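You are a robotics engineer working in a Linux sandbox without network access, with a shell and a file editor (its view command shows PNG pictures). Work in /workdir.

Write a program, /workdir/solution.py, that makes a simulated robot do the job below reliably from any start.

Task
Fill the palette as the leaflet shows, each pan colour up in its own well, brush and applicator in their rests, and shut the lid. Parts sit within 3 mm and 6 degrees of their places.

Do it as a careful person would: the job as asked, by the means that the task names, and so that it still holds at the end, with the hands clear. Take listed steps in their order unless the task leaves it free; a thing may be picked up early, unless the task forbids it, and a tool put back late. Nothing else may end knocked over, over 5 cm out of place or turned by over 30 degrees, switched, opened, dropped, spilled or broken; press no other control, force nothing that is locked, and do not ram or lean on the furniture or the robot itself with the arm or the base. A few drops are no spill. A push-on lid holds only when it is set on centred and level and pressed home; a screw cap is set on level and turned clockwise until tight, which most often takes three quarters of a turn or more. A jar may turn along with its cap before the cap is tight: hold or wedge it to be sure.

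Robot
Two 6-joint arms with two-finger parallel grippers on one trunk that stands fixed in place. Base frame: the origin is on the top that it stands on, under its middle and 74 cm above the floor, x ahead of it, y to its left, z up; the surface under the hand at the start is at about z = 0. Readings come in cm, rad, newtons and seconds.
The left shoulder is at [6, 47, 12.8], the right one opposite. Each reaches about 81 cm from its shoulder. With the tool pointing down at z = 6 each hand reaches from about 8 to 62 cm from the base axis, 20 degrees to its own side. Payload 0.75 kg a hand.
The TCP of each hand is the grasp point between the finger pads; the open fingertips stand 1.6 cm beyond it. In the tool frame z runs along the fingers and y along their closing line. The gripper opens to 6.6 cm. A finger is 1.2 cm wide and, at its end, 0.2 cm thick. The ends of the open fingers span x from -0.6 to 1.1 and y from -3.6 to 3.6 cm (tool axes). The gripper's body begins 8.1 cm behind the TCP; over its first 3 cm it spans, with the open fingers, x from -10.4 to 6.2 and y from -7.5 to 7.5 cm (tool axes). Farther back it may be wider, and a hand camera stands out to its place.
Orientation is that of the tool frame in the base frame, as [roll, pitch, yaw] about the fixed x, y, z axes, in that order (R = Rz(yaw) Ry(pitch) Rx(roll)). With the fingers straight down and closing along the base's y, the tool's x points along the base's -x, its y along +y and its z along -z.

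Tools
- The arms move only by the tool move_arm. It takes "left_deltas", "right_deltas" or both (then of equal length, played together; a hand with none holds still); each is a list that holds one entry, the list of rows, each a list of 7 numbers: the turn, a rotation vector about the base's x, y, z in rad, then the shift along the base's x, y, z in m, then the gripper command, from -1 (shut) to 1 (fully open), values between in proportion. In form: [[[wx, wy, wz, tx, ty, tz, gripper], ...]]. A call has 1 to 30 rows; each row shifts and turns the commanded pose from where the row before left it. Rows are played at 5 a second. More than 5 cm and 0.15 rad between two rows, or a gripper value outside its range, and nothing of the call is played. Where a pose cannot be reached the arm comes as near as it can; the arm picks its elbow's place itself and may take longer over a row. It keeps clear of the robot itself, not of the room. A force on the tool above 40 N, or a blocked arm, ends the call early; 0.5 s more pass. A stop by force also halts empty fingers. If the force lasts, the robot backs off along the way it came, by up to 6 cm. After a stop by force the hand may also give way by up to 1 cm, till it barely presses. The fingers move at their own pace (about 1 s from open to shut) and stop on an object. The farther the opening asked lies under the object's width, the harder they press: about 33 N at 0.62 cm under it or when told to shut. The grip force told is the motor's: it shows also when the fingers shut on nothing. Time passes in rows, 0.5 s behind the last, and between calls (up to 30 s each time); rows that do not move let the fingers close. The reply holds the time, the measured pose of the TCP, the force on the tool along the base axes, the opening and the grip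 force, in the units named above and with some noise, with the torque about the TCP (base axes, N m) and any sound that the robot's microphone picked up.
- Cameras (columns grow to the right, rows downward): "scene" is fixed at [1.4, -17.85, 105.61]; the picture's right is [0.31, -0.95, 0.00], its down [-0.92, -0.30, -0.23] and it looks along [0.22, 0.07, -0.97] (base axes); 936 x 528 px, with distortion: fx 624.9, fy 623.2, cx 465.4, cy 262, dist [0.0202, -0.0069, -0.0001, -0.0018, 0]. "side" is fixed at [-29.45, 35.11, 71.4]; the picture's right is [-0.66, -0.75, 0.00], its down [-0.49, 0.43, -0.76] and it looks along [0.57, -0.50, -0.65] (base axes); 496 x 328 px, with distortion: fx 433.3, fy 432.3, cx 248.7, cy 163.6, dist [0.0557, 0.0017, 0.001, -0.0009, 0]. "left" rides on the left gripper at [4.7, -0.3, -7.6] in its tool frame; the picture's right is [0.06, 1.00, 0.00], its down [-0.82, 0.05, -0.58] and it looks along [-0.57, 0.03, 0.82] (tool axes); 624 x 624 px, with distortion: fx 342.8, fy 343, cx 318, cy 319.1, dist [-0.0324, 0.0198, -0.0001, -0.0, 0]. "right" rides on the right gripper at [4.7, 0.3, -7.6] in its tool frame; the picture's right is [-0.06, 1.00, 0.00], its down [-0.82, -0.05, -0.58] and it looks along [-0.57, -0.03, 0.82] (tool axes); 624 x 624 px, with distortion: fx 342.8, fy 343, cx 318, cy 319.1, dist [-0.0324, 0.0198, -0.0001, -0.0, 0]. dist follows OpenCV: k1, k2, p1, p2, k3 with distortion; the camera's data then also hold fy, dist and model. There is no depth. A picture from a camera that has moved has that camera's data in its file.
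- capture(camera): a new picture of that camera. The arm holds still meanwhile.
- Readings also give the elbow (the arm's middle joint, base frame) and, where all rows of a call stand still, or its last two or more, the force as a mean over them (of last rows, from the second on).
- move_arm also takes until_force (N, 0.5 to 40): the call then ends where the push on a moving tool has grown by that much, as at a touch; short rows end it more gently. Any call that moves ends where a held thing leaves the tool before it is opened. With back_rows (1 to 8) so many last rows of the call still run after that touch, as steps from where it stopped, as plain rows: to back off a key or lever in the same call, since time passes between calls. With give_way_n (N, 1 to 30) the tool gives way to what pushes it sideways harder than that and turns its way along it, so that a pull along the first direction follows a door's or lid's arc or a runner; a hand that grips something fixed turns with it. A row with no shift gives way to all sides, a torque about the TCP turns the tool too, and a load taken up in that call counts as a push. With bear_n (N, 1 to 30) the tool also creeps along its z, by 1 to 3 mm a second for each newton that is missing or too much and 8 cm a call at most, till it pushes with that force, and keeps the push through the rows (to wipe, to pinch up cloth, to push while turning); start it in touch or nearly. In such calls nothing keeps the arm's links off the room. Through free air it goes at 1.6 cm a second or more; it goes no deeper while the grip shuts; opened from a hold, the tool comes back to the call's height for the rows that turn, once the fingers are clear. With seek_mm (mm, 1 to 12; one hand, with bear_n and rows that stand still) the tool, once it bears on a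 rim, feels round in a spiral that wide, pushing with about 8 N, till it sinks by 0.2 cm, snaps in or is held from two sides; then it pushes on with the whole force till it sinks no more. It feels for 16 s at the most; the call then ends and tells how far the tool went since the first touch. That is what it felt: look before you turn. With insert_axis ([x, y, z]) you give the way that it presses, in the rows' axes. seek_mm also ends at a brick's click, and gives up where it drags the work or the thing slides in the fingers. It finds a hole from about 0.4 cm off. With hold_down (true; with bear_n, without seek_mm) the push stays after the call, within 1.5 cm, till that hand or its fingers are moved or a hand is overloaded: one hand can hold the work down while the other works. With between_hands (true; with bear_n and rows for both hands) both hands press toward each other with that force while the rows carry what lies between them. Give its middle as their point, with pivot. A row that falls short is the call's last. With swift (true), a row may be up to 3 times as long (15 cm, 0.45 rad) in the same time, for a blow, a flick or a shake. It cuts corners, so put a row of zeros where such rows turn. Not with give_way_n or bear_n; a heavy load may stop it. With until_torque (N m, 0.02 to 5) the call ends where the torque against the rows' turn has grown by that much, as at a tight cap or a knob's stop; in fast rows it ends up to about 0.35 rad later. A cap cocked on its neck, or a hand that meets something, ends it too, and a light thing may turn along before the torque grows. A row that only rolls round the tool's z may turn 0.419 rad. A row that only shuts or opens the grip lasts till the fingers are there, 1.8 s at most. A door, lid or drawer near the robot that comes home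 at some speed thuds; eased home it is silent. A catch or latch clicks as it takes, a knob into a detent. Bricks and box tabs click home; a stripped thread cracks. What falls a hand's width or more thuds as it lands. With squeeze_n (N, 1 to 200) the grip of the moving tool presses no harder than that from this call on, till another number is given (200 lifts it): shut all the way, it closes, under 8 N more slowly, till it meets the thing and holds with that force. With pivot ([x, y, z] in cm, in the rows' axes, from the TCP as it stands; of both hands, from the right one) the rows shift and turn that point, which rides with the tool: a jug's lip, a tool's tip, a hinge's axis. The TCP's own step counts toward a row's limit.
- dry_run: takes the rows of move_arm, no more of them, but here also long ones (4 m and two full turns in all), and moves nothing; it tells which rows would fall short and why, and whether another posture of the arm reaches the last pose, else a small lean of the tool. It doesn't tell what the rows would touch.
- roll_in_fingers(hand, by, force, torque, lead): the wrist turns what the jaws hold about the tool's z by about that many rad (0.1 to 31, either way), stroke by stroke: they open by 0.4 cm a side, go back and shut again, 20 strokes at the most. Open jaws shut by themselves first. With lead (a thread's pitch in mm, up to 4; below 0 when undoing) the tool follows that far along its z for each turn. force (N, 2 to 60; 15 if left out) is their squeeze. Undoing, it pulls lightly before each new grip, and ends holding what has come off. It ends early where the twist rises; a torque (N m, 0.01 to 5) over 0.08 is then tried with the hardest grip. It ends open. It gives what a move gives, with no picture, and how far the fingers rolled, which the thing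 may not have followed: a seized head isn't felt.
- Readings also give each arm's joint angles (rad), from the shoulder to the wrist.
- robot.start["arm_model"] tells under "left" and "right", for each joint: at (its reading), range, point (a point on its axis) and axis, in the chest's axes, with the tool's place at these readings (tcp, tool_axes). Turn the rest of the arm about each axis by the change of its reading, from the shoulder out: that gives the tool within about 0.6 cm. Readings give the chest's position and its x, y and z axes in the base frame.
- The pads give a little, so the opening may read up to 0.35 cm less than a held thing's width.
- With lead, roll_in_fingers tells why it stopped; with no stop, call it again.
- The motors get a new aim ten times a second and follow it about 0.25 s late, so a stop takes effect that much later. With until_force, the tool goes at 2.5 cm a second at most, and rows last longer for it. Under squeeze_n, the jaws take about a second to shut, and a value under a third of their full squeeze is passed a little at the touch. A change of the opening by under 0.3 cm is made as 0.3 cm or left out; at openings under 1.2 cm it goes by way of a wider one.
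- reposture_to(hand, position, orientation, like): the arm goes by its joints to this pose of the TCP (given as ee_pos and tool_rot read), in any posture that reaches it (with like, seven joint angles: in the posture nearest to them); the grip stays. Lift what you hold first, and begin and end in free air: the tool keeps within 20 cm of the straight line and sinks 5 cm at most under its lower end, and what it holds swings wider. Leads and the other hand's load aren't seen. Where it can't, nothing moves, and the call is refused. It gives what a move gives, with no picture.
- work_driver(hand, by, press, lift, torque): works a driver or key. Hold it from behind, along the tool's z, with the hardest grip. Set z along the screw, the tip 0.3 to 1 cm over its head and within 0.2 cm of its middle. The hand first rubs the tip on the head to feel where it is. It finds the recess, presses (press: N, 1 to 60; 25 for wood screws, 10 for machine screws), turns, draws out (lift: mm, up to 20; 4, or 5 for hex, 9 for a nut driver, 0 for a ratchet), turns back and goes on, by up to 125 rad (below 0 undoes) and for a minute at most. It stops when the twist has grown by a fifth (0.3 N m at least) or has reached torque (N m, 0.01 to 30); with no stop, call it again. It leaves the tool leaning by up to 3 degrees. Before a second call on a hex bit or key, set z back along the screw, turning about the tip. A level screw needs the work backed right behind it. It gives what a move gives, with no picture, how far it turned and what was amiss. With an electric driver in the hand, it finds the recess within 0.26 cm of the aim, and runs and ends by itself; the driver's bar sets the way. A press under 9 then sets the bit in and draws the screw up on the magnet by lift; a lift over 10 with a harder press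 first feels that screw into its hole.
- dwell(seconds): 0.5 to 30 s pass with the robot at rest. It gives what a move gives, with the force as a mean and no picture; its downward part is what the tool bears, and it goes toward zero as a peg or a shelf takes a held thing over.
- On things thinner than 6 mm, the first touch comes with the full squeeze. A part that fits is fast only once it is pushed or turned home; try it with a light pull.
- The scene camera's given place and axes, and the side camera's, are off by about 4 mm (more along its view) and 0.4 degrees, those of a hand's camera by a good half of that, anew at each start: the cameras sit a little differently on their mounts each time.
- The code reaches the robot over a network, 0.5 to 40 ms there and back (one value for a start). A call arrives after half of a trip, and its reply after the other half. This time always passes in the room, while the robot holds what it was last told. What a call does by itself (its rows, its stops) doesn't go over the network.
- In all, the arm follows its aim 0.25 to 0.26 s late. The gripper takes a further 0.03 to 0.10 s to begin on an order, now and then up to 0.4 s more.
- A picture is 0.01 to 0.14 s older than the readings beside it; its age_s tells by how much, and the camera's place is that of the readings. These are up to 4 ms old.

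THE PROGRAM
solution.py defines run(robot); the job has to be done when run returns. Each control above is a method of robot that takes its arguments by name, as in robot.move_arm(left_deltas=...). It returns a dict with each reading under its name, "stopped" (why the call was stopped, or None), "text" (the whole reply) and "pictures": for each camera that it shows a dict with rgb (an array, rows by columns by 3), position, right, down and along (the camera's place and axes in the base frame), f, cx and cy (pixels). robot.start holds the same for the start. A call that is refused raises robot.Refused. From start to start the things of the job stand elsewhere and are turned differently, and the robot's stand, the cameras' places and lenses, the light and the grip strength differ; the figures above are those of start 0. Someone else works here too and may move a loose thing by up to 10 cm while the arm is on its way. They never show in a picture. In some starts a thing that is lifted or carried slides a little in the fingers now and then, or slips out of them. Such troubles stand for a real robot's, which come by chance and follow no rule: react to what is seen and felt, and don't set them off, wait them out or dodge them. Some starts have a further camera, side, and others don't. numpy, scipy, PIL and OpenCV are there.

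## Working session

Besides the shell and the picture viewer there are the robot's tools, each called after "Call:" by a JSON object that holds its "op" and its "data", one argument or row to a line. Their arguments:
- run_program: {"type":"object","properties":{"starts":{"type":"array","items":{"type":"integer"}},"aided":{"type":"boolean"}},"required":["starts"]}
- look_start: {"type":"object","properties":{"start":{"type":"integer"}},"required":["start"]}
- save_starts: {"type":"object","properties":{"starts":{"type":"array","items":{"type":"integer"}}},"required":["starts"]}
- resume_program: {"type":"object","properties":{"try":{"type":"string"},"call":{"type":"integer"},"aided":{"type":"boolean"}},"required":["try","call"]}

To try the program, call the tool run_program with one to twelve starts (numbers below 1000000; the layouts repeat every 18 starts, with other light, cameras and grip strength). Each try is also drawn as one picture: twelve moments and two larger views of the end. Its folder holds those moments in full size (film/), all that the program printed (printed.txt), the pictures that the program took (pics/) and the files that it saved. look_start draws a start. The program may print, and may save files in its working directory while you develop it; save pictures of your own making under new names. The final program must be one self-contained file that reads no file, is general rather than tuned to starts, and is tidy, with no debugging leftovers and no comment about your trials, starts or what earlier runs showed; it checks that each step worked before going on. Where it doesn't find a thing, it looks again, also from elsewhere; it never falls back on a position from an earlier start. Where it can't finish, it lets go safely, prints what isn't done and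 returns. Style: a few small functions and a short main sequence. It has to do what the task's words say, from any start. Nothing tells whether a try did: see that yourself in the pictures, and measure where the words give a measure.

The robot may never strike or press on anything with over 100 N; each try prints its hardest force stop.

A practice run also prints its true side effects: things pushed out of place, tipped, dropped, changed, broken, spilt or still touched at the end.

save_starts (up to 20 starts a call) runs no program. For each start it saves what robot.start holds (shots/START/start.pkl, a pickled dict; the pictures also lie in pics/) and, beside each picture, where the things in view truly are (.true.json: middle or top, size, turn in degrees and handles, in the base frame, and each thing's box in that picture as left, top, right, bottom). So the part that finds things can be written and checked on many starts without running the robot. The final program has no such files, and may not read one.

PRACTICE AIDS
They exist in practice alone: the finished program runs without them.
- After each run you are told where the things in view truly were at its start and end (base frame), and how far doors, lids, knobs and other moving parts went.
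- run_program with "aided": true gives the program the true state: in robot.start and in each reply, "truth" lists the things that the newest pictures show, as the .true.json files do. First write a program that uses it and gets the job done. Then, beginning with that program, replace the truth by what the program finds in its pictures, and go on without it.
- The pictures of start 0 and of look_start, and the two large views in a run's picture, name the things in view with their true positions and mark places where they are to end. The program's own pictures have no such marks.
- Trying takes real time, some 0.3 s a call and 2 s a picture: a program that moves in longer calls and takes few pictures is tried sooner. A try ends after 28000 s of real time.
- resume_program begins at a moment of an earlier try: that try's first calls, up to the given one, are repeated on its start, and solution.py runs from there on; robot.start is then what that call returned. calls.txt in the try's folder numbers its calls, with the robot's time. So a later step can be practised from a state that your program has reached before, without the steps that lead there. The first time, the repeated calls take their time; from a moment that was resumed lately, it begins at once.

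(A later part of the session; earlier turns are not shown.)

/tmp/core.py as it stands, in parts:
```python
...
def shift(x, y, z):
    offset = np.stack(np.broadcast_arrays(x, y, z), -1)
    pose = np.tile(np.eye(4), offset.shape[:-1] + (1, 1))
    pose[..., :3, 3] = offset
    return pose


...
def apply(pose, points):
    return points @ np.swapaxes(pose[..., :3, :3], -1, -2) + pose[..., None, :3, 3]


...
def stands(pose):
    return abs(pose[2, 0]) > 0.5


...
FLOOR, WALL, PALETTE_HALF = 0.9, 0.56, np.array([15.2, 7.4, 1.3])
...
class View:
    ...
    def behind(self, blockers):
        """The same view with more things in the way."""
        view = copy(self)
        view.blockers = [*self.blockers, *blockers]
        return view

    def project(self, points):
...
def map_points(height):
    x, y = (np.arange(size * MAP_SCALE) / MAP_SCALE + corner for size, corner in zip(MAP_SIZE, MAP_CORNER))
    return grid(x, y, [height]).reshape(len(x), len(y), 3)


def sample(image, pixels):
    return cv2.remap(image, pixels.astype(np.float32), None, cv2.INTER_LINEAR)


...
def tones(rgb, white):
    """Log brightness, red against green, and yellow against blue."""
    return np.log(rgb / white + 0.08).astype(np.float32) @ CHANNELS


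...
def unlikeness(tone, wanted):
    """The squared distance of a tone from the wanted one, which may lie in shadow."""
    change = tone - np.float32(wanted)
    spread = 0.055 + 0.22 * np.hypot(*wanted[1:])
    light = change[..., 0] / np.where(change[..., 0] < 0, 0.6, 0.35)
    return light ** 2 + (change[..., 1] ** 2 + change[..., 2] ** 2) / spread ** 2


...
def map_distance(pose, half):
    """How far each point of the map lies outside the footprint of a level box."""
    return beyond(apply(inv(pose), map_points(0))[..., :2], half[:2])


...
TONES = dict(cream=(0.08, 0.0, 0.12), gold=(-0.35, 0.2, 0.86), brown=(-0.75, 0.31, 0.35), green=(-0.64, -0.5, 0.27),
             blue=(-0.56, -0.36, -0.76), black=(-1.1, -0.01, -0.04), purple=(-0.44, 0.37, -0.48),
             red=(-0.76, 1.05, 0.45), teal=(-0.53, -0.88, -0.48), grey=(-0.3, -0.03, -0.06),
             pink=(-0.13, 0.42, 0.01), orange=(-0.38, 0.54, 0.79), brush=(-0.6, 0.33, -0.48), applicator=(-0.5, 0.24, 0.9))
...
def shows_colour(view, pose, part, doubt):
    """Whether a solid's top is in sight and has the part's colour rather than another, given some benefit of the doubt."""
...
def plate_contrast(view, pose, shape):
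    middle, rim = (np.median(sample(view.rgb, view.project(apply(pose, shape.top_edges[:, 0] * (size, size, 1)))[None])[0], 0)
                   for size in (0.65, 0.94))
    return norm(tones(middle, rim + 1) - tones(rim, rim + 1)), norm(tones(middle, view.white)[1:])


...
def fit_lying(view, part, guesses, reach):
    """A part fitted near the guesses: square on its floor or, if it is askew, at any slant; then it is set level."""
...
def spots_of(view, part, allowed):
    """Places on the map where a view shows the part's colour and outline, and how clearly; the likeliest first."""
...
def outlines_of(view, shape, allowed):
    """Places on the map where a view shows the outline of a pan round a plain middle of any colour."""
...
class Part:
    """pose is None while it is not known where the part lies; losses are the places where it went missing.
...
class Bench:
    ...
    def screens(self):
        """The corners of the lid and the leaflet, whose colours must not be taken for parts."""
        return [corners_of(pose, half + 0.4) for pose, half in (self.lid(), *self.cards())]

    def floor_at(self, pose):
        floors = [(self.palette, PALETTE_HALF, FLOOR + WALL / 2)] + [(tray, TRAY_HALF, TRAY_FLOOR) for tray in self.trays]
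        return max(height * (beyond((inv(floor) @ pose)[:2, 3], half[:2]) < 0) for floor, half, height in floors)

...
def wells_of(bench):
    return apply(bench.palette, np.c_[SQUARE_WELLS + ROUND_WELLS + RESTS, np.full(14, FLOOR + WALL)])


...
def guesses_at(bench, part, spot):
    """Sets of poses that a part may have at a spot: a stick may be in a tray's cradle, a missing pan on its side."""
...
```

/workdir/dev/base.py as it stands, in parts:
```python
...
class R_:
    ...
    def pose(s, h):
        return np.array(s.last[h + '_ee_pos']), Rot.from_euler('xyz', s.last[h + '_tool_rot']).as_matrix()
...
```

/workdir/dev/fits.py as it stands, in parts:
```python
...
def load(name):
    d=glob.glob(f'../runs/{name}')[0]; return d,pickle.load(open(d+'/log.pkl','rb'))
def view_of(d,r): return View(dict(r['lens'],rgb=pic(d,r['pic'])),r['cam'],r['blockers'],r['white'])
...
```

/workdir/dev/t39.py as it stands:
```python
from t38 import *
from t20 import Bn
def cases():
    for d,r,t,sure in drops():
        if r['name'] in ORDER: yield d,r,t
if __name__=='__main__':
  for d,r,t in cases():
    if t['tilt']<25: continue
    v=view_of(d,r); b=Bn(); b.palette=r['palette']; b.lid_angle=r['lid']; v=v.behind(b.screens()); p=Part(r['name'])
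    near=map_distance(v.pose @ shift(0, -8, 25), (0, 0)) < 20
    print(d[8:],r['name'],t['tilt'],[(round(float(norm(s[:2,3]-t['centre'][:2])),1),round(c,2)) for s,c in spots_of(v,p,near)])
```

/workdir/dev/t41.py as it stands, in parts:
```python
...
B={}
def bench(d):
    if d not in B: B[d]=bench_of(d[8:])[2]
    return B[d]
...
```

```bash
cat /tmp/bash_jobs.1000/ff1d33b34739/stdout /tmp/bash_jobs.1000/ff1d33b34739/stderr
```

```text
2
19 13 gold tilt 0 vis 1.0: up askew False err [-0.06  0.56 -0.09]  FALSE [('black', 'down', True, [39.1, -14.4, 1.9], (12.0)), ('grey', 'down', True, [39.1, -14.4, 1.9], (12.0)), ('brown', 'down', True, [39.1, -14.4, 1.9], (12.0))]
23 13 brown tilt 180 vis 1.0: down askew True err [ 0.32  0.35 -0.36]  FALSE [('black', 'down', True, [28.0, -2.9, 1.7], (7.6)), ('grey', 'up', True, [42.1, -7.0, 2.0], (8.8)), ('pink', 'down', True, [17.3, -10.4, 1.8], (11.9)), ('green', 'down', True, [28.0, -2.9, 1.7], (7.6))]
27 13 green tilt 0 vis 1.0: up askew False err [ 0.11  0.58 -0.1 ]  FALSE [('cream', 'down', True, [22.2, -9.9, 1.6], (7.0)), ('black', 'down', True, [22.2, -9.9, 1.6], (7.0)), ('grey', 'down', True, [22.2, -9.9, 1.6], (7.0)), ('pink', 'down', True, [18.4, -4.0, 1.7], (12.6)), ('cream', 'down', True, [22.2, -9.9, 1.6], (7.0))]
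31 13 blue tilt 90 vis 1.0: down askew True err [  3.64 -21.24  -0.  ] WRONG FALSE [('cream', 'down', True, [40.1, -13.3, 1.9], (11.3)), ('black', 'sideways', True, [35.5, -13.0, 2.7], (6.8)), ('grey', 'down', True, [40.1, -13.3, 1.9], (11.3)), ('pink', 'down', True, [35.6, -12.3, 1.8], (6.7)), ('cream', 'down', True, [40.1, -13.3, 1.9], (11.3))]
35 13 black tilt 90 vis 1.0: sideways askew False err [ 0.81  0.55 -0.02] 
39 13 purple tilt 0 vis 1.0: up askew False err [ 0.75  0.62 -0.05]  FALSE [('gold', 'down', True, [27.0, -35.7, 1.1], (7.6))]
43 13 red tilt 0 vis 1.0: up askew False err [ 0.    0.56 -0.05]  FALSE [('cream', 'down', True, [39.0, -14.6, 2.0], (10.7)), ('black', 'down', True, [39.0, -14.6, 2.0], (10.7)), ('grey', 'down', True, [39.0, -14.6, 2.0], (10.7)), ('pink', 'down', True, [18.3, -4.7, 1.7], (11.8)), ('cream', 'down', True, [39.0, -14.6, 2.0], (10.7))]
47 13 teal tilt 0 vis 1.0: sideways askew True err [ 0.37  0.96 -0.53] WRONG FALSE [('cream', 'down', True, [39.1, -14.0, 1.9], (10.6)), ('black', 'down', True, [39.1, -14.0, 1.9], (10.6)), ('grey', 'down', True, [39.1, -14.0, 1.9], (10.6)), ('cream', 'down', True, [39.1, -14.0, 1.9], (10.6))]
51 13 grey tilt 180 vis 1.0: down askew True err [ 1.81 24.84  0.83] WRONG FALSE [('pink', 'sideways', True, [26.9, -13.7, 3.3], (4.1)), ('gold', 'down', True, [38.9, -16.0, 1.9], (10.7))]
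55 13 pink tilt 148 vis 1.0: down askew True err [ 0.01  0.79 -0.74]  FALSE [('cream', 'down', True, [29.8, -9.7, 1.8], (0.9)), ('black', 'down', True, [22.4, 13.1, 1.1], (1.4)), ('grey', 'up', True, [24.4, 2.6, 0.8], (3.7)), ('cream', 'down', True, [29.8, -9.7, 1.8], (0.9))]
59 13 orange tilt 0 vis 1.0: up askew False err [0.06 0.65 0.05]  FALSE [('cream', 'down', True, [23.0, -9.6, 1.8], (6.3)), ('black', 'down', True, [23.0, -9.6, 1.8], (6.3)), ('grey', 'down', True, [23.0, -9.6, 1.8], (6.3)), ('cream', 'down', True, [23.0, -9.6, 1.8], (6.3))]
71 13 cream tilt 180 vis 1.0: down askew False err [ 0.46  0.53 -0.13]  FALSE [('pink', 'down', True, [42.6, -6.7, 1.9], (8.8)), ('green', 'down', True, [40.4, -11.2, 1.8], (11.2))]
15 16 cream tilt 165 vis 1.0: down askew True err [-12.22  -3.04  -0.39] WRONG FALSE [('black', 'down', True, [21.7, -12.5, 1.8], (12.5)), ('grey', 'down', True, [33.5, -9.1, 1.9], (0.5)), ('pink', 'down', True, [36.8, -3.7, 1.7], (6.5)), ('brown', 'down', True, [21.6, -12.4, 1.7], (12.6))]
19 16 gold tilt 0 vis 1.0: up askew False err [-0.52  0.47 -0.1 ]  FALSE [('black', 'down', True, [29.0, -9.2, 1.8], (4.8)), ('grey', 'down', True, [29.0, -9.2, 1.8], (4.8)), ('pink', 'down', True, [34.1, -12.7, 2.0], (3.3)), ('brown', 'down', True, [29.0, -9.2, 1.8], (4.8))]
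23 16 brown tilt 0 vis 1.0: up askew False err [-0.24  0.54 -0.02]  FALSE [('gold', 'down', True, [34.7, -14.5, 1.8], (5.2))]
27 16 green tilt 0 vis 1.0: up askew False err [-0.43  0.36 -0.02]  FALSE [('black', 'down', True, [34.2, -12.3, 1.7], (2.9)), ('grey', 'down', True, [34.2, -12.3, 1.7], (2.9)), ('pink', 'down', True, [34.3, -12.8, 2.0], (3.5)), ('brown', 'down', True, [34.2, -12.3, 1.7], (2.9))]
31 16 blue tilt 13 vis 1.0: up askew True err [-0.19 -0.03 -0.74]  FALSE [('black', 'down', True, [21.7, -15.9, 1.6], (9.0)), ('grey', 'down', True, [21.7, -15.9, 1.6], (9.0)), ('pink', 'down', True, [16.8, -16.8, 1.9], (12.9)), ('brown', 'down', True, [21.7, -15.9, 1.6], (9.0))]
35 16 black tilt 0 vis 1.0: up askew False err [-0.04  0.56 -0.11]  FALSE [('cream', 'up', True, [44.7, -36.2, 1.1], (4.9)), ('cream', 'up', True, [44.7, -36.2, 1.1], (4.9))]
39 16 red tilt 180 vis 1.0: down askew False err [-0.81  0.2   0.04]  FALSE [('grey', 'down', False, [33.6, 15.1, 1.1], (0.8))]
43 16 teal tilt 0 vis 1.0: up askew False err [-0.68  0.2  -0.04]  FALSE [('black', 'down', True, [21.5, -11.2, 1.7], (5.9)), ('grey', 'down', True, [21.5, -11.2, 1.7], (5.9)), ('pink', 'down', True, [16.5, -12.0, 1.7], (10.8)), ('brown', 'down', True, [21.5, -11.2, 1.7], (5.9))]
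47 16 grey tilt 11 vis 1.0: down askew True err [10.08 -4.02 -0.33] WRONG FALSE [('black', 'down', True, [29.3, -10.9, 1.8], (3.8)), ('pink', 'down', True, [16.3, -13.5, 2.0], (7.2)), ('black', 'down', True, [29.3, -10.9, 1.8], (3.8))]
55 16 orange tilt 24 vis 1.0: up askew False err [-0.49  0.23 -0.66]  FALSE [('black', 'down', True, [39.1, -11.1, 2.0], (5.6)), ('pink', 'down', True, [39.0, -10.9, 1.9], (5.4)), ('brown', 'down', True, [39.1, -11.1, 2.0], (5.6))]
67 16 purple tilt 0 vis 1.0: up askew False err [-0.17  0.29 -0.07]  FALSE [('pink', 'up', True, [26.8, 1.2, 1.4], (2.4))]
15 2 cream tilt 0 vis 1.0: down askew True err [-4.21 15.51  1.08] WRONG FALSE [('gold', 'down', True, [34.6, -5.4, 1.8], (16.1))]
19 2 gold tilt 180 vis 0.0: down askew True err [  7.99 -11.82   1.21] WRONG FALSE [('black', 'down', True, [17.5, -9.3, 1.9], (14.3)), ('grey', 'down', True, [17.5, -9.3, 1.9], (14.3)), ('brown', 'down', True, [17.5, -9.3, 1.9], (14.3))]
23 2 brown tilt 90 vis 1.0: down askew True err [ -1.37 -14.89   0.32] WRONG FALSE [('black', 'down', True, [31.3, -10.6, 1.8], (12.7)), ('grey', 'down', True, [31.3, -10.6, 1.8], (12.7)), ('pink', 'down', True, [14.4, -16.9, 1.7], (20.0)), ('green', 'down', True, [31.3, -10.6, 1.8], (12.7))]
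27 2 green tilt 0 vis 1.0: up askew True err [ 0.03  0.46 -0.2 ]  FALSE [('black', 'down', True, [31.1, -9.0, 1.7], (6.7)), ('grey', 'down', True, [31.1, -9.0, 1.7], (6.7)), ('pink', 'down', True, [14.3, -15.2, 1.8], (12.5)), ('blue', 'down', True, [31.1, -9.0, 1.7], (6.7))]
31 2 blue tilt 77 vis 1.0: sideways askew True err [ 0.17  0.39 -0.31]  FALSE [('black', 'down', True, [29.7, -4.7, 1.8], (6.2)), ('grey', 'down', True, [29.7, -4.7, 1.8], (6.2)), ('pink', 'down', True, [14.1, -15.2, 1.9], (6.9)), ('black', 'down', True, [29.7, -4.7, 1.8], (6.2))]
39 2 purple tilt 20 vis 1.0: down askew True err [ 4.69 21.85  0.27] WRONG FALSE [('gold', 'down', True, [34.1, -5.0, 1.7], (9.4))]
43 2 red tilt 12 vis 1.0: up askew True err [ 0.04  0.56 -0.12]  FALSE [('black', 'down', True, [23.0, -11.9, 2.0], (3.1)), ('grey', 'down', True, [23.0, -11.9, 2.0], (3.1)), ('pink', 'down', True, [14.6, -15.3, 1.8], (6.5)), ('black', 'down', True, [23.0, -11.9, 2.0], (3.1))]
47 2 teal tilt 0 vis 1.0: up askew False err [-0.23  0.34 -0.01]  FALSE [('cream', 'down', True, [18.9, -8.0, 2.2], (3.7)), ('black', 'down', True, [18.9, -8.0, 2.2], (3.7)), ('grey', 'down', True, [18.9, -8.0, 2.2], (3.7)), ('cream', 'down', True, [18.9, -8.0, 2.2], (3.7))]
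51 2 grey tilt 0 vis 0.8: down askew True err [-2.92 11.34  1.21] WRONG FALSE [('pink', 'sideways', True, [13.0, -12.9, 2.7], (7.0)), ('gold', 'down', True, [34.7, -5.3, 1.9], (7.4))]
55 2 pink tilt 0 vis 1.0: sideways askew True err [0.45 0.34 1.05] WRONG
59 2 orange tilt 0 vis 1.0: up askew False err [-0.07  0.4  -0.01]  FALSE [('cream', 'down', True, [28.2, -10.2, 1.7], (4.3)), ('black', 'down', True, [28.2, -10.2, 1.7], (4.3)), ('grey', 'down', True, [28.2, -10.2, 1.7], (4.3)), ('pink', 'down', True, [24.6, -12.0, 1.7], (4.0)), ('cream', 'down', True, [28.2, -10.2, 1.7], (4.3))]
15 3 cream tilt 90 vis 1.0: sideways askew False err [-0.6   0.26 -0.03]  FALSE [('gold', 'down', True, [27.4, -11.3, 1.9], (15.7))]
19 3 brown tilt 0 vis 1.0: up askew False err [-0.27  0.3  -0.02]  FALSE [('grey', 'down', True, [25.7, -5.6, 1.7], (15.0)), ('pink', 'sideways', True, [35.8, -8.3, 3.1], (10.4)), ('gold', 'down', True, [25.7, -5.6, 1.7], (15.0))]
23 3 green tilt 0 vis 1.0: up askew False err [-0.33  0.27 -0.06]  FALSE [('pink', 'sideways', True, [27.5, 31.8, 2.0], (15.1))]
27 3 black tilt 28 vis 1.0: down askew True err [ 5.28 13.9   0.66] WRONG FALSE [('grey', 'down', True, [30.9, -8.4, 2.0], (13.9)), ('pink', 'down', True, [31.2, -8.4, 1.9], (13.6)), ('gold', 'down', True, [30.9, -8.4, 2.0], (13.9))]
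31 3 purple tilt 0 vis 1.0: up askew False err [-0.27  0.32 -0.07]  FALSE [('grey', 'down', True, [31.4, -9.4, 1.8], (12.9)), ('pink', 'down', True, [31.7, -9.7, 1.9], (12.5)), ('gold', 'down', True, [31.4, -9.4, 1.8], (12.9))]
35 3 red tilt 0 vis 1.0: up askew False err [-0.08  0.24 -0.14]  FALSE [('cream', 'down', True, [22.4, 13.6, 1.1], (8.3)), ('grey', 'up', True, [26.7, 29.6, 0.8], (13.6)), ('pink', 'sideways', True, [39.3, 32.0, 2.0], (12.2)), ('cream', 'down', True, [22.4, 13.6, 1.1], (8.3))]
39 3 teal tilt 0 vis 1.0: up askew False err [-0.29  0.32 -0.06]  FALSE [('cream', 'sideways', True, [22.8, 16.2, 2.4], (7.9)), ('grey', 'up', True, [4.7, 0.9, 1.2], (20.6)), ('cream', 'sideways', True, [22.8, 16.2, 2.4], (7.9))]
47 3 pink tilt 0 vis 1.0: sideways askew True err [-0.37  0.21  1.1 ] WRONG
51 3 orange tilt 92 vis 0.0: down askew True err [-2.5  -7.1  -0.42] WRONG FALSE [('cream', 'up', True, [36.2, -2.0, 1.9], (7.7)), ('grey', 'sideways', True, [36.2, -1.7, 2.8], (7.5)), ('pink', 'down', True, [36.1, -1.7, 1.9], (7.5)), ('cream', 'up', True, [36.2, -2.0, 1.9], (7.7))]
63 3 gold tilt 0 vis 1.0: up askew False err [ 0.15  0.06 -0.04]  FALSE [('grey', 'sideways', True, [15.9, 20.1, 1.1], (1.6))]
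67 3 blue tilt 90 vis 1.0: NONE FALSE [('black', 'sideways', True, [1.9, 0.2, 1.5], (17.2)), ('grey', 'sideways', True, [15.7, 15.6, 1.5], (0.7)), ('pink', 'sideways', True, [28.4, 32.1, 2.2], (14.9))]
13 7 cream tilt 13 vis 1.0: down askew True err [-0.26  0.08 -0.14] WRONG FALSE [('black', 'down', False, [44.3, -37.6, 1.0], (0.3)), ('grey', 'down', True, [32.2, -17.8, 1.8], (7.2)), ('pink', 'down', True, [41.3, -18.1, 1.9], (16.0)), ('gold', 'down', True, [32.2, -17.8, 1.8], (7.2))]
17 7 gold tilt 12 vis 1.0: up askew True err [-0.02 -0.13 -0.27]  FALSE [('black', 'down', True, [36.4, -13.2, 1.7], (12.5)), ('grey', 'down', True, [36.4, -13.2, 1.7], (12.5)), ('pink', 'down', True, [41.6, -18.1, 1.8], (16.2)), ('brown', 'down', True, [36.4, -13.2, 1.7], (12.5))]
25 7 brown tilt 0 vis 1.0: up askew False err [-0.2   0.15 -0.08]  FALSE [('green', 'down', True, [44.4, -23.2, 1.5], (10.3))]
37 7 black tilt 180 vis 1.0: down askew False err [-0.13  0.29 -0.06]  FALSE [('green', 'down', True, [44.4, -23.1, 1.9], (10.4))]
41 7 purple tilt 0 vis 1.0: sideways askew True err [-0.29  0.23  0.64] WRONG FALSE [('grey', 'up', False, [39.8, -50.6, 1.1], (0.3)), ('pink', 'up', False, [30.8, -50.5, 1.1], (0.4)), ('green', 'down', True, [22.9, -23.3, 1.7], (3.6))]
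45 7 red tilt 152 vis 0.4: NONE FALSE [('grey', 'sideways', True, [22.2, 17.6, 2.1], (4.4))]
49 7 teal tilt 0 vis 1.0: up askew False err [-0.34 -0.04 -0.11]  FALSE [('grey', 'sideways', True, [21.9, 16.7, 1.8], (3.9)), ('pink', 'up', True, [39.3, 31.4, 0.8], (17.3))]
53 7 grey tilt 0 vis 1.0: up askew False err [-0.09  0.37 -0.03]  FALSE [('cream', 'down', True, [43.5, -37.1, 0.8], (0.7)), ('cream', 'down', True, [43.5, -37.1, 0.8], (0.7))]
57 7 pink tilt 0 vis 1.0: sideways askew True err [-0.22  0.5   0.98] WRONG
69 7 orange tilt 92 vis 1.0: sideways askew False err [-0.3   0.09 -0.02]  FALSE [('cream', 'down', True, [34.9, 14.6, 1.0], (0.4)), ('cream', 'down', True, [34.9, 14.6, 1.0], (0.4))]
14 8 cream tilt 12 vis 1.0: up askew True err [-0.99  0.33 -0.01]  FALSE [('black', 'down', True, [33.5, -8.6, 1.8], (16.3)), ('grey', 'down', True, [33.5, -8.6, 1.8], (16.3)), ('pink', 'down', True, [26.5, -19.1, 1.7], (4.1)), ('gold', 'down', True, [33.5, -8.6, 1.8], (16.3))]
18 8 gold tilt 180 vis 1.0: down askew False err [-1.25  0.3  -0.05] WRONG FALSE [('cream', 'sideways', True, [12.9, 13.2, 1.7], (1.5)), ('cream', 'sideways', True, [12.9, 13.2, 1.7], (1.5))]
22 8 brown tilt 0 vis 1.0: up askew False err [-1.04  0.3  -0.02]  FALSE [('grey', 'down', True, [21.9, -16.2, 1.8], (4.9)), ('pink', 'down', True, [39.7, -14.5, 2.0], (11.2)), ('gold', 'down', True, [21.9, -16.2, 1.8], (4.9))]
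26 8 green tilt 0 vis 1.0: up askew False err [-1.22  0.29 -0.07] WRONG FALSE [('cream', 'sideways', True, [13.0, 13.2, 1.7], (1.4)), ('grey', 'sideways', True, [21.5, 20.1, 1.8], (4.7)), ('cream', 'sideways', True, [13.0, 13.2, 1.7], (1.4))]
30 8 blue tilt 0 vis 0.9: up askew False err [-1.21  0.3  -0.09] WRONG FALSE [('cream', 'down', True, [20.4, 18.4, 1.2], (5.9)), ('black', 'down', True, [20.4, 18.4, 1.2], (5.9)), ('grey', 'down', False, [13.2, 13.0, 0.8], (1.2)), ('cream', 'down', True, [20.4, 18.4, 1.2], (5.9))]
38 8 purple tilt 180 vis 1.0: down askew False err [-0.8   0.33 -0.02]  FALSE [('black', 'down', False, [35.9, -41.8, 1.0], (0.7)), ('grey', 'down', False, [22.0, -31.6, 0.7], (0.9)), ('gold', 'down', True, [17.9, -20.6, 1.8], (5.0))]
42 8 red tilt 0 vis 1.0: up askew True err [-1.08  0.13 -0.48]  FALSE [('black', 'down', False, [35.4, -40.7, 1.1], (1.8)), ('grey', 'down', True, [34.7, -12.4, 1.9], (10.0)), ('pink', 'up', False, [30.0, -49.1, 1.1], (1.9)), ('gold', 'down', True, [34.7, -12.4, 1.9], (10.0))]
46 8 teal tilt 90 vis 1.0: up askew False err [-1.11  0.13 -0.79] WRONG FALSE [('cream', 'down', True, [13.0, 13.1, 0.7], (1.4)), ('grey', 'sideways', True, [21.0, 20.1, 2.3], (5.2)), ('cream', 'down', True, [13.0, 13.1, 0.7], (1.4))]
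54 8 pink tilt 180 vis 1.0: down askew False err [-1.01  0.49  0.01]  FALSE [('black', 'down', True, [22.3, -14.9, 1.8], (5.7)), ('grey', 'down', True, [22.3, -14.9, 1.8], (5.7)), ('gold', 'down', True, [22.3, -14.9, 1.8], (5.7))]
58 8 orange tilt 0 vis 1.0: sideways askew True err [-1.35  0.54  1.1 ] WRONG FALSE [('cream', 'down', True, [35.1, 8.4, 1.2], (2.5)), ('black', 'down', True, [35.1, 8.4, 1.2], (2.5)), ('grey', 'down', True, [35.1, 8.4, 1.2], (2.5)), ('cream', 'down', True, [35.1, 8.4, 1.2], (2.5))]
up 37 51
sideways 4 9
down 7 12

real	16m27.116s
user	31m35.240s
sys	0m16.093s
```

```bash
cd /workdir; cat > dev/t42.py <<'EOF'
from t41 import *
def cands(c):
    i,(d,r,t)=c
    b=bench(d); v=view_of(d,r); b.lid_angle=r['lid']; b.palette=r['palette']; v=v.behind(b.screens())
    pans=[o for o in r['scene'] if 'pan' in o['name'] and 'tray' not in o['name']]
    near=(b.room>1)&(map_distance(v.pose@shift(0,-8,25),(0,0))<20); unt=near.copy()
    # known pans, with the view's offset taken out roughly
    for o in pans:
        if o is not t: unt&=map_distance(shift(*o['centre']),(0,0))>2.2
    wells=norm(map_points(0)[...,None,:2]-wells_of(b)[:,:2],axis=-1).min(-1)>0.9
    far=[n for n,o in zip(ORDER,pans) if n in ('cream','grey','black','pink') and norm(np.array(o['centre'][:2])-(v.pose@shift(0,-8,25))[:2,3])>26] if len(pans)==12 else []
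    out=[]
    for name in [r['name']]+(far[i%len(far):][:1] if far else []):
        p=Part(name); p.losses=[np.array([99.,99])]
        for src,S in (('colour',spots_of(v,p,near)),('outline',outlines_of(v,p.shape,unt&wells))):
            for spot,cl in S:
                pal=b.floor_at(spot)>FLOOR
                for g in guesses_at(b,p,spot)[:2 if src=='colour' else 1]:
                    for p.askew in [True] if pal else [False] if stands(g[0]) else [False,True]:
                        f=fit_lying(v,p,g,1.0)
                        if f.support>0.5: out.append(dict(name=name,src=src,cl=cl,pal=pal,askew=p.askew,sup=f.support,count=f.count,pose=f.pose))
    return dict(d=d,r=r,t=t,c=out,far=far,screens=b.screens(),pans=pans)
if __name__=='__main__':
    C=list(cases())
    B.update(pickle.load(open('/tmp/B.pkl','rb'))) if os.path.exists('/tmp/B.pkl') else 0
    for d in {c[0] for c in C}: bench(d)
    pickle.dump(mp.Pool(2).map(cands,list(enumerate(C)),1),open('/tmp/cands.pkl','wb'))
EOF
time timeout 560 dev/pd t42.py
```

```text
real	2m46.615s
user	5m10.263s
sys	0m3.732s
```

```bash
cd /workdir; cat > dev/t43.py <<'EOF'
from t39 import *
R=pickle.load(open('/tmp/cands.pkl','rb'))
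def rimtone(v,pose,shape,name):
    pts=shape.top_edges[:,0][:,None]*np.array([(s,s,1) for s in (0.88,0.92,0.96,1.0)])
    tone=tones(sample(v.rgb,v.project(apply(pose,pts))),v.white)
    return np.median(unlikeness(tone,TONES[name]).min(1))
def feats():
  for R_ in R:
    d,r,t=R_['d'],R_['r'],R_['t']; v=view_of(d,r).behind(R_['screens']); want='up' if t['tilt']<45 else 'sideways' if t['tilt']<135 else 'down'
    for c in R_['c']:
        p=Part(c['name']); pose=c['pose']
        c['near']=min(norm(pose[:2,3]-o['centre'][:2]) for o in R_['pans'])
        c['true']=c['name']==r['name'] and norm(pose[:2,3]-t['centre'][:2])<1.7
        c['want']=want; c['st']=stands(pose); c['col']=shows_colour(v,pose,p,0); c['pc']=plate_contrast(v,pose,p.shape); c['rim']=rimtone(v,pose,p.shape,c['name']); c['id']=f"{d[17:]}/{r['pic']} {c['name']} t{t['tilt']}"
        yield c
def show(c): print(c['id'],c['src'][:3],f"cl {c['cl']:.2f} sup {c['sup']:.2f}/{c['count']}",'pal'*c['pal'],'askew'*c['askew'],'ST'*int(c['st']),'COL'*int(c['col']),f"plate {c['pc'][0]:.2f} {c['pc'][1]:.2f} rim {c['rim']:.1f} near {c['near']:.1f}")
if __name__=='__main__':
    F=list(feats()); pickle.dump(F,open('/tmp/F.pkl','wb'))
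    print('--- true down'); [show(c) for c in F if c['true'] and c['want']=='down' and not c['st']]
    print('--- false down'); [show(c) for c in F if not c['st'] and not (c['true'] and c['want']=='down') and c['pc'][0]>0.13 and c['pc'][1]<0.25 and c['sup']>0.7 and c['rim']<4]
EOF
time dev/pd t43.py
```

```text
--- true downTraceback (most recent call last):
  File "/workdir/dev/t43.py", line 19, in <module>
    print('--- true down'); [show(c) for c in F if c['true'] and c['want']=='down' and not c['st']]
                             ~~~~^^^
  File "/workdir/dev/t43.py", line 16, in show
    def show(c): print(c['id'],c['src'][:3],f"cl {c['cl']:.2f} sup {c['sup']:.2f}/{c['count']}",'pal'*c['pal'],'askew'*c['askew'],'ST'*int(c['st']),'COL'*int(c['col']),f"plate {c['pc'][0]:.2f} {c['pc'][1]:.2f} rim {c['rim']:.1f} near {c['near']:.1f}")
                                                                                                ~~~~~^~~~~~~~~
TypeError: can't multiply sequence by non-int of type 'numpy.bool'

real	0m2.657s
user	0m2.553s
sys	0m0.100s
```

```bash
cd /workdir; sed -i "s/'pal'\*c\['pal'\]/'pal'*int(c['pal'])/" dev/t43.py; dev/pd t43.py
```

```text
--- true down
13/23 brown t180 out cl 0.84 sup 0.95/28 pal askew   plate 0.54 0.06 rim 2.3 near 0.5
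13/51 grey t180 col cl 0.34 sup 0.93/50    COL plate 0.20 0.05 rim 0.1 near 1.0
13/51 grey t180 col cl 0.34 sup 0.75/30  askew  COL plate 0.19 0.05 rim 0.2 near 1.2
13/51 grey t180 out cl 0.70 sup 0.89/48    COL plate 0.20 0.05 rim 0.1 near 1.0
13/51 grey t180 out cl 0.70 sup 0.80/32  askew  COL plate 0.21 0.06 rim 0.1 near 1.2
13/55 pink t148 col cl 0.44 sup 0.69/57    COL plate 0.47 0.02 rim 0.5 near 0.7
13/55 pink t148 col cl 0.44 sup 0.97/41  askew  COL plate 0.38 0.02 rim 1.2 near 0.8
13/55 pink t148 out cl 0.43 sup 0.66/55    COL plate 0.47 0.02 rim 0.5 near 0.7
13/55 pink t148 out cl 0.43 sup 0.84/37  askew  COL plate 0.37 0.02 rim 1.0 near 1.0
13/71 cream t180 col cl 0.92 sup 1.00/44    COL plate 0.20 0.06 rim 0.3 near 0.7
13/71 cream t180 col cl 0.92 sup 1.00/27  askew  COL plate 0.19 0.06 rim 0.3 near 0.6
13/71 cream t180 out cl 0.80 sup 1.00/44    COL plate 0.20 0.06 rim 0.3 near 0.7
13/71 cream t180 out cl 0.80 sup 1.00/27  askew  COL plate 0.19 0.06 rim 0.3 near 0.6
16/15 cream t165 out cl 0.54 sup 0.80/25 pal askew   plate 0.09 0.02 rim 0.6 near 0.3
16/39 red t180 out cl 0.76 sup 1.00/44     plate 0.87 0.03 rim 1.9 near 0.8
16/39 red t180 out cl 0.76 sup 1.00/38  askew   plate 0.91 0.02 rim 2.2 near 0.8
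7/37 black t180 col cl 0.23 sup 1.00/52     plate 0.49 0.03 rim 0.8 near 0.3
7/37 black t180 col cl 0.23 sup 1.00/29  askew   plate 0.36 0.03 rim 0.9 near 0.5
7/37 black t180 out cl 0.82 sup 1.00/52     plate 0.49 0.03 rim 0.8 near 0.3
7/37 black t180 out cl 0.82 sup 1.00/29  askew   plate 0.33 0.03 rim 1.0 near 0.3
8/18 gold t180 out cl 0.78 sup 0.64/28     plate 0.54 0.09 rim 4.2 near 1.3
8/18 gold t180 out cl 0.78 sup 1.00/29  askew   plate 0.59 0.09 rim 3.7 near 1.4
8/38 purple t180 col cl 0.18 sup 0.95/51     plate 0.34 0.04 rim 1.7 near 0.9
8/38 purple t180 col cl 0.18 sup 0.80/34  askew   plate 0.26 0.05 rim 2.9 near 0.9
8/38 purple t180 out cl 0.76 sup 0.95/51     plate 0.34 0.04 rim 1.8 near 0.9
8/38 purple t180 out cl 0.76 sup 0.85/35  askew   plate 0.25 0.06 rim 3.1 near 0.9
8/54 pink t180 col cl 0.24 sup 0.89/73     plate 0.34 0.02 rim 0.5 near 1.1
8/54 pink t180 col cl 0.24 sup 1.00/48  askew   plate 0.35 0.02 rim 0.6 near 1.2
8/54 pink t180 out cl 0.64 sup 0.89/73     plate 0.35 0.02 rim 0.5 near 1.1
8/54 pink t180 out cl 0.64 sup 1.00/48  askew   plate 0.34 0.02 rim 0.6 near 1.2
--- false down
13/23 grey t180 out cl 0.84 sup 0.95/28 pal askew  COL plate 0.54 0.06 rim 2.9 near 0.5
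13/27 grey t0 out cl 0.70 sup 0.97/37 pal askew   plate 0.48 0.01 rim 1.0 near 7.0
13/27 grey t0 out cl 0.64 sup 0.97/37 pal askew   plate 0.40 0.00 rim 0.9 near 7.8
13/31 pink t90 col cl 0.20 sup 0.82/15 pal askew   plate 0.24 0.01 rim 2.5 near 15.6
13/35 black t90 col cl 0.64 sup 0.80/35    COL plate 0.21 0.04 rim 0.5 near 1.5
13/43 black t0 out cl 0.52 sup 0.90/27 pal askew   plate 0.65 0.01 rim 1.8 near 10.7
13/43 black t0 out cl 0.51 sup 0.80/16 pal askew   plate 0.32 0.01 rim 3.7 near 12.1
13/51 grey t180 col cl 0.21 sup 0.95/18 pal askew   plate 0.72 0.00 rim 1.3 near 11.1
13/51 grey t180 out cl 0.54 sup 1.00/27 pal askew   plate 0.48 0.00 rim 1.0 near 10.7
13/51 grey t180 out cl 0.40 sup 1.00/13 pal askew   plate 1.05 0.01 rim 2.4 near 11.3
13/55 cream t148 col cl 0.51 sup 1.00/19 pal askew  COL plate 0.42 0.06 rim 2.6 near 0.9
13/59 black t0 out cl 0.74 sup 0.95/28 pal askew   plate 0.72 0.02 rim 3.1 near 6.3
13/59 black t0 out cl 0.73 sup 0.85/31 pal askew   plate 0.64 0.04 rim 3.5 near 6.8
13/59 black t0 out cl 0.73 sup 0.85/35 pal askew   plate 0.41 0.01 rim 3.2 near 7.5
13/71 cream t180 col cl 0.28 sup 0.83/18 pal askew  COL plate 0.52 0.00 rim 2.8 near 7.0
13/71 cream t180 col cl 0.18 sup 1.00/31 pal askew   plate 0.41 0.01 rim 2.5 near 7.6
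13/71 cream t180 out cl 0.57 sup 0.75/22 pal askew   plate 0.36 0.01 rim 2.4 near 7.8
13/71 cream t180 out cl 0.45 sup 1.00/28 pal askew  COL plate 0.35 0.00 rim 2.6 near 11.2
13/71 pink t180 col cl 0.18 sup 0.81/33 pal askew   plate 0.18 0.02 rim 4.0 near 8.8
16/15 cream t165 out cl 0.59 sup 0.75/32 pal askew  COL plate 0.67 0.00 rim 2.5 near 12.6
16/15 cream t165 out cl 0.54 sup 0.75/20 pal askew   plate 0.21 0.00 rim 2.3 near 14.3
16/15 black t165 col cl 0.23 sup 0.95/28 pal askew   plate 0.69 0.00 rim 0.4 near 12.5
16/15 black t165 out cl 0.59 sup 0.75/32 pal askew   plate 0.67 0.00 rim 0.3 near 12.6
16/15 black t165 out cl 0.54 sup 0.75/20 pal askew   plate 0.21 0.00 rim 3.1 near 14.3
16/19 grey t0 out cl 0.70 sup 0.72/29 pal askew   plate 0.87 0.01 rim 1.3 near 4.1
16/19 grey t0 out cl 0.67 sup 0.80/31 pal askew   plate 0.80 0.01 rim 1.0 near 3.4
16/19 grey t0 out cl 0.63 sup 0.79/32 pal askew   plate 0.71 0.01 rim 1.1 near 5.7
16/27 black t0 out cl 0.78 sup 0.90/34 pal askew   plate 1.05 0.00 rim 2.5 near 5.0
16/27 black t0 out cl 0.77 sup 0.95/36 pal askew   plate 0.95 0.00 rim 2.5 near 2.9
16/27 black t0 out cl 0.77 sup 0.85/35 pal askew   plate 1.08 0.00 rim 2.5 near 5.5
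16/31 grey t13 out cl 0.66 sup 0.80/32 pal askew   plate 0.82 0.00 rim 0.8 near 4.3
16/31 grey t13 out cl 0.64 sup 0.75/27 pal askew   plate 0.14 0.00 rim 1.1 near 13.3
16/31 grey t13 out cl 0.64 sup 0.90/26 pal askew   plate 0.75 0.01 rim 1.5 near 5.3
16/43 grey t0 col cl 0.19 sup 0.95/28  askew  COL plate 0.41 0.05 rim 2.6 near 0.8
16/43 grey t0 out cl 0.62 sup 0.90/36 pal askew   plate 0.88 0.01 rim 0.8 near 5.9
16/47 grey t11 out cl 0.65 sup 0.95/28 pal askew   plate 0.70 0.00 rim 0.9 near 3.8
16/47 grey t11 out cl 0.63 sup 0.85/35 pal askew   plate 0.69 0.01 rim 1.0 near 4.2
16/47 grey t11 out cl 0.62 sup 0.76/27 pal askew   plate 0.39 0.01 rim 1.8 near 3.7
16/47 black t11 col cl 0.28 sup 0.84/18 pal askew   plate 1.18 0.01 rim 2.4 near 5.2
16/47 black t11 col cl 0.24 sup 0.97/37 pal askew   plate 0.27 0.00 rim 1.6 near 6.2
16/47 black t11 out cl 0.65 sup 0.95/28 pal askew   plate 0.70 0.00 rim 0.2 near 3.8
16/47 black t11 out cl 0.63 sup 0.85/35 pal askew   plate 0.69 0.01 rim 0.2 near 4.2
16/55 black t24 out cl 0.61 sup 0.85/26 pal askew   plate 0.54 0.00 rim 3.1 near 3.0
16/55 black t24 out cl 0.60 sup 0.85/26 pal askew   plate 0.56 0.01 rim 2.8 near 4.9
16/55 black t24 out cl 0.59 sup 0.95/34 pal askew   plate 0.56 0.01 rim 3.4 near 5.6
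2/15 cream t0 col cl 0.24 sup 0.97/30 pal askew   plate 0.32 0.02 rim 3.6 near 16.4
2/15 cream t0 out cl 0.79 sup 0.90/27 pal askew   plate 0.69 0.06 rim 2.6 near 22.8
2/15 cream t0 out cl 0.79 sup 0.82/24 pal askew   plate 0.66 0.08 rim 2.5 near 19.8
2/15 cream t0 out cl 0.72 sup 1.00/29 pal askew   plate 0.50 0.07 rim 2.4 near 16.1
2/15 cream t0 out cl 0.71 sup 0.89/26 pal askew   plate 0.45 0.07 rim 2.3 near 16.2
2/19 grey t180 out cl 0.54 sup 0.95/28 pal askew   plate 0.50 0.02 rim 1.4 near 14.3
2/19 grey t180 out cl 0.54 sup 0.75/24 pal askew   plate 0.41 0.05 rim 1.3 near 15.6
2/31 grey t77 col cl 0.18 sup 0.95/37 pal askew   plate 0.76 0.03 rim 1.6 near 2.7
2/31 grey t77 col cl 0.18 sup 0.80/23 pal askew   plate 0.17 0.04 rim 1.3 near 7.2
2/31 grey t77 out cl 0.71 sup 0.75/23 pal askew   plate 0.70 0.01 rim 1.4 near 7.9
2/31 grey t77 out cl 0.67 sup 0.74/26 pal askew   plate 0.52 0.02 rim 1.5 near 3.6
2/31 grey t77 out cl 0.67 sup 0.90/28 pal askew   plate 0.69 0.02 rim 1.5 near 6.2
2/31 grey t77 out cl 0.66 sup 0.80/18 pal askew   plate 0.25 0.04 rim 1.3 near 7.4
2/43 grey t12 col cl 0.16 sup 0.80/28 pal askew   plate 0.62 0.01 rim 1.1 near 2.7
2/43 grey t12 out cl 0.63 sup 0.90/27 pal askew   plate 0.60 0.01 rim 1.9 near 3.1
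2/43 grey t12 out cl 0.60 sup 0.80/24 pal askew   plate 0.64 0.01 rim 1.3 near 3.3
2/47 cream t0 out cl 0.51 sup 0.74/30 pal askew   plate 0.26 0.00 rim 2.5 near 3.7
2/51 grey t0 out cl 0.74 sup 1.00/29 pal askew   plate 0.71 0.03 rim 1.5 near 7.4
2/51 grey t0 out cl 0.74 sup 1.00/29 pal askew   plate 0.62 0.03 rim 1.0 near 5.2
2/51 grey t0 out cl 0.56 sup 0.75/24 pal askew   plate 0.53 0.03 rim 1.6 near 4.4
3/15 cream t90 out cl 0.65 sup 0.82/23 pal askew   plate 0.64 0.01 rim 2.4 near 15.7
3/27 black t28 col cl 0.21 sup 0.90/27 pal askew   plate 0.28 0.00 rim 1.4 near 12.8
3/27 black t28 out cl 0.70 sup 1.00/29 pal askew   plate 0.21 0.01 rim 2.0 near 13.9
3/27 black t28 out cl 0.70 sup 0.90/27 pal askew   plate 0.27 0.00 rim 1.5 near 12.7
3/27 black t28 out cl 0.65 sup 1.00/29 pal askew   plate 0.25 0.01 rim 2.6 near 12.0
3/31 grey t0 col cl 0.38 sup 0.89/39     plate 0.16 0.05 rim 1.6 near 0.2
3/31 grey t0 col cl 0.38 sup 1.00/38  askew   plate 0.19 0.05 rim 1.5 near 0.3
3/31 grey t0 col cl 0.16 sup 0.90/18 pal askew   plate 0.13 0.01 rim 1.3 near 11.9
3/31 grey t0 out cl 0.79 sup 1.00/29 pal askew   plate 0.48 0.05 rim 1.1 near 12.9
3/31 grey t0 out cl 0.74 sup 0.95/28 pal askew   plate 0.86 0.03 rim 1.3 near 13.7
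3/31 grey t0 out cl 0.70 sup 0.80/31 pal askew   plate 0.63 0.04 rim 1.3 near 14.9
3/39 grey t0 out cl 0.51 sup 0.72/21  askew   plate 0.14 0.01 rim 1.6 near 6.2
7/13 cream t13 col cl 0.69 sup 1.00/29 pal askew  COL plate 0.16 0.12 rim 0.1 near 0.3
7/13 cream t13 col cl 0.24 sup 0.90/27  askew  COL plate 0.25 0.01 rim 2.3 near 3.0
7/13 cream t13 out cl 0.75 sup 1.00/29 pal askew  COL plate 0.17 0.12 rim 0.1 near 0.3
7/13 cream t13 out cl 0.66 sup 0.79/28 pal askew   plate 0.14 0.01 rim 2.7 near 16.4
7/13 cream t13 out cl 0.58 sup 0.75/24 pal askew  COL plate 0.36 0.01 rim 3.2 near 11.3
7/13 cream t13 out cl 0.55 sup 0.95/28 pal askew   plate 0.47 0.01 rim 3.2 near 7.2
7/13 black t13 col cl 0.88 sup 1.00/60    COL plate 0.27 0.05 rim 0.6 near 0.3
7/13 black t13 col cl 0.26 sup 0.85/30 pal askew   plate 0.38 0.01 rim 1.0 near 11.2
7/13 black t13 col cl 0.20 sup 0.95/19 pal askew   plate 0.47 0.01 rim 1.0 near 7.1
7/13 black t13 out cl 0.58 sup 0.75/24 pal askew   plate 0.36 0.01 rim 0.9 near 11.3
7/13 black t13 out cl 0.55 sup 0.95/28 pal askew   plate 0.47 0.01 rim 1.0 near 7.2
7/17 grey t12 col cl 0.22 sup 0.95/28 pal askew   plate 0.21 0.00 rim 0.8 near 3.3
7/17 grey t12 col cl 0.16 sup 1.00/29 pal askew   plate 0.42 0.01 rim 1.0 near 4.8
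7/17 grey t12 out cl 0.68 sup 1.00/38 pal askew   plate 0.35 0.01 rim 0.6 near 12.5
7/17 grey t12 out cl 0.63 sup 0.95/28 pal askew   plate 0.31 0.01 rim 0.6 near 11.3
7/41 grey t0 col cl 0.44 sup 1.00/62    COL plate 0.20 0.03 rim 0.6 near 0.2
7/41 grey t0 col cl 0.44 sup 1.00/37  askew  COL plate 0.22 0.03 rim 0.6 near 0.1
7/41 grey t0 col cl 0.23 sup 0.75/21 pal askew  COL plate 0.43 0.01 rim 2.0 near 3.9
7/49 pink t0 col cl 0.20 sup 0.83/25  askew  COL plate 0.13 0.07 rim 3.1 near 16.0
8/14 cream t12 col cl 0.45 sup 1.00/29 pal askew  COL plate 0.33 0.01 rim 3.4 near 16.3
8/14 cream t12 out cl 0.54 sup 0.95/19 pal askew   plate 0.24 0.00 rim 2.2 near 5.2
8/14 cream t12 out cl 0.46 sup 1.00/29 pal askew  COL plate 0.33 0.01 rim 3.4 near 16.3
8/14 black t12 col cl 0.24 sup 0.88/24 pal askew   plate 0.52 0.01 rim 0.4 near 15.9
8/14 black t12 col cl 0.20 sup 0.83/33 pal askew   plate 0.30 0.01 rim 1.8 near 7.1
8/14 black t12 col cl 0.18 sup 1.00/29 pal askew   plate 0.29 0.01 rim 0.9 near 13.4
8/14 black t12 out cl 0.46 sup 1.00/29 pal askew   plate 0.33 0.01 rim 0.7 near 16.3
8/22 grey t0 out cl 0.70 sup 0.75/21 pal askew   plate 0.16 0.00 rim 1.1 near 16.6
8/22 grey t0 out cl 0.68 sup 0.75/23 pal askew   plate 0.17 0.00 rim 1.0 near 11.7
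8/22 grey t0 out cl 0.67 sup 0.95/28 pal askew   plate 0.75 0.00 rim 0.8 near 4.9
8/30 cream t0 out cl 0.48 sup 0.90/18  askew  COL plate 0.55 0.04 rim 3.3 near 5.9
8/38 black t180 col cl 0.93 sup 1.00/57    COL plate 0.42 0.05 rim 0.6 near 0.7
8/38 black t180 col cl 0.23 sup 0.95/19 pal askew   plate 0.15 0.02 rim 2.4 near 10.2
8/38 black t180 out cl 0.53 sup 0.80/25 pal askew   plate 0.28 0.01 rim 1.2 near 15.2
8/42 grey t0 out cl 0.71 sup 0.95/28 pal askew   plate 0.70 0.01 rim 1.0 near 10.0
8/42 grey t0 out cl 0.71 sup 0.89/47     plate 0.54 0.04 rim 1.2 near 1.8
8/42 grey t0 out cl 0.71 sup 0.84/32 pal askew   plate 0.71 0.01 rim 1.0 near 8.4
8/46 cream t90 col cl 0.91 sup 0.95/28  askew  COL plate 0.47 0.09 rim 1.1 near 1.4
8/54 black t180 col cl 0.21 sup 0.85/17 pal askew   plate 0.29 0.02 rim 1.8 near 4.9
8/54 black t180 out cl 0.69 sup 0.85/31 pal askew   plate 0.44 0.00 rim 1.7 near 5.7
8/54 black t180 out cl 0.58 sup 0.80/27 pal askew   plate 0.43 0.01 rim 2.9 near 4.6
```

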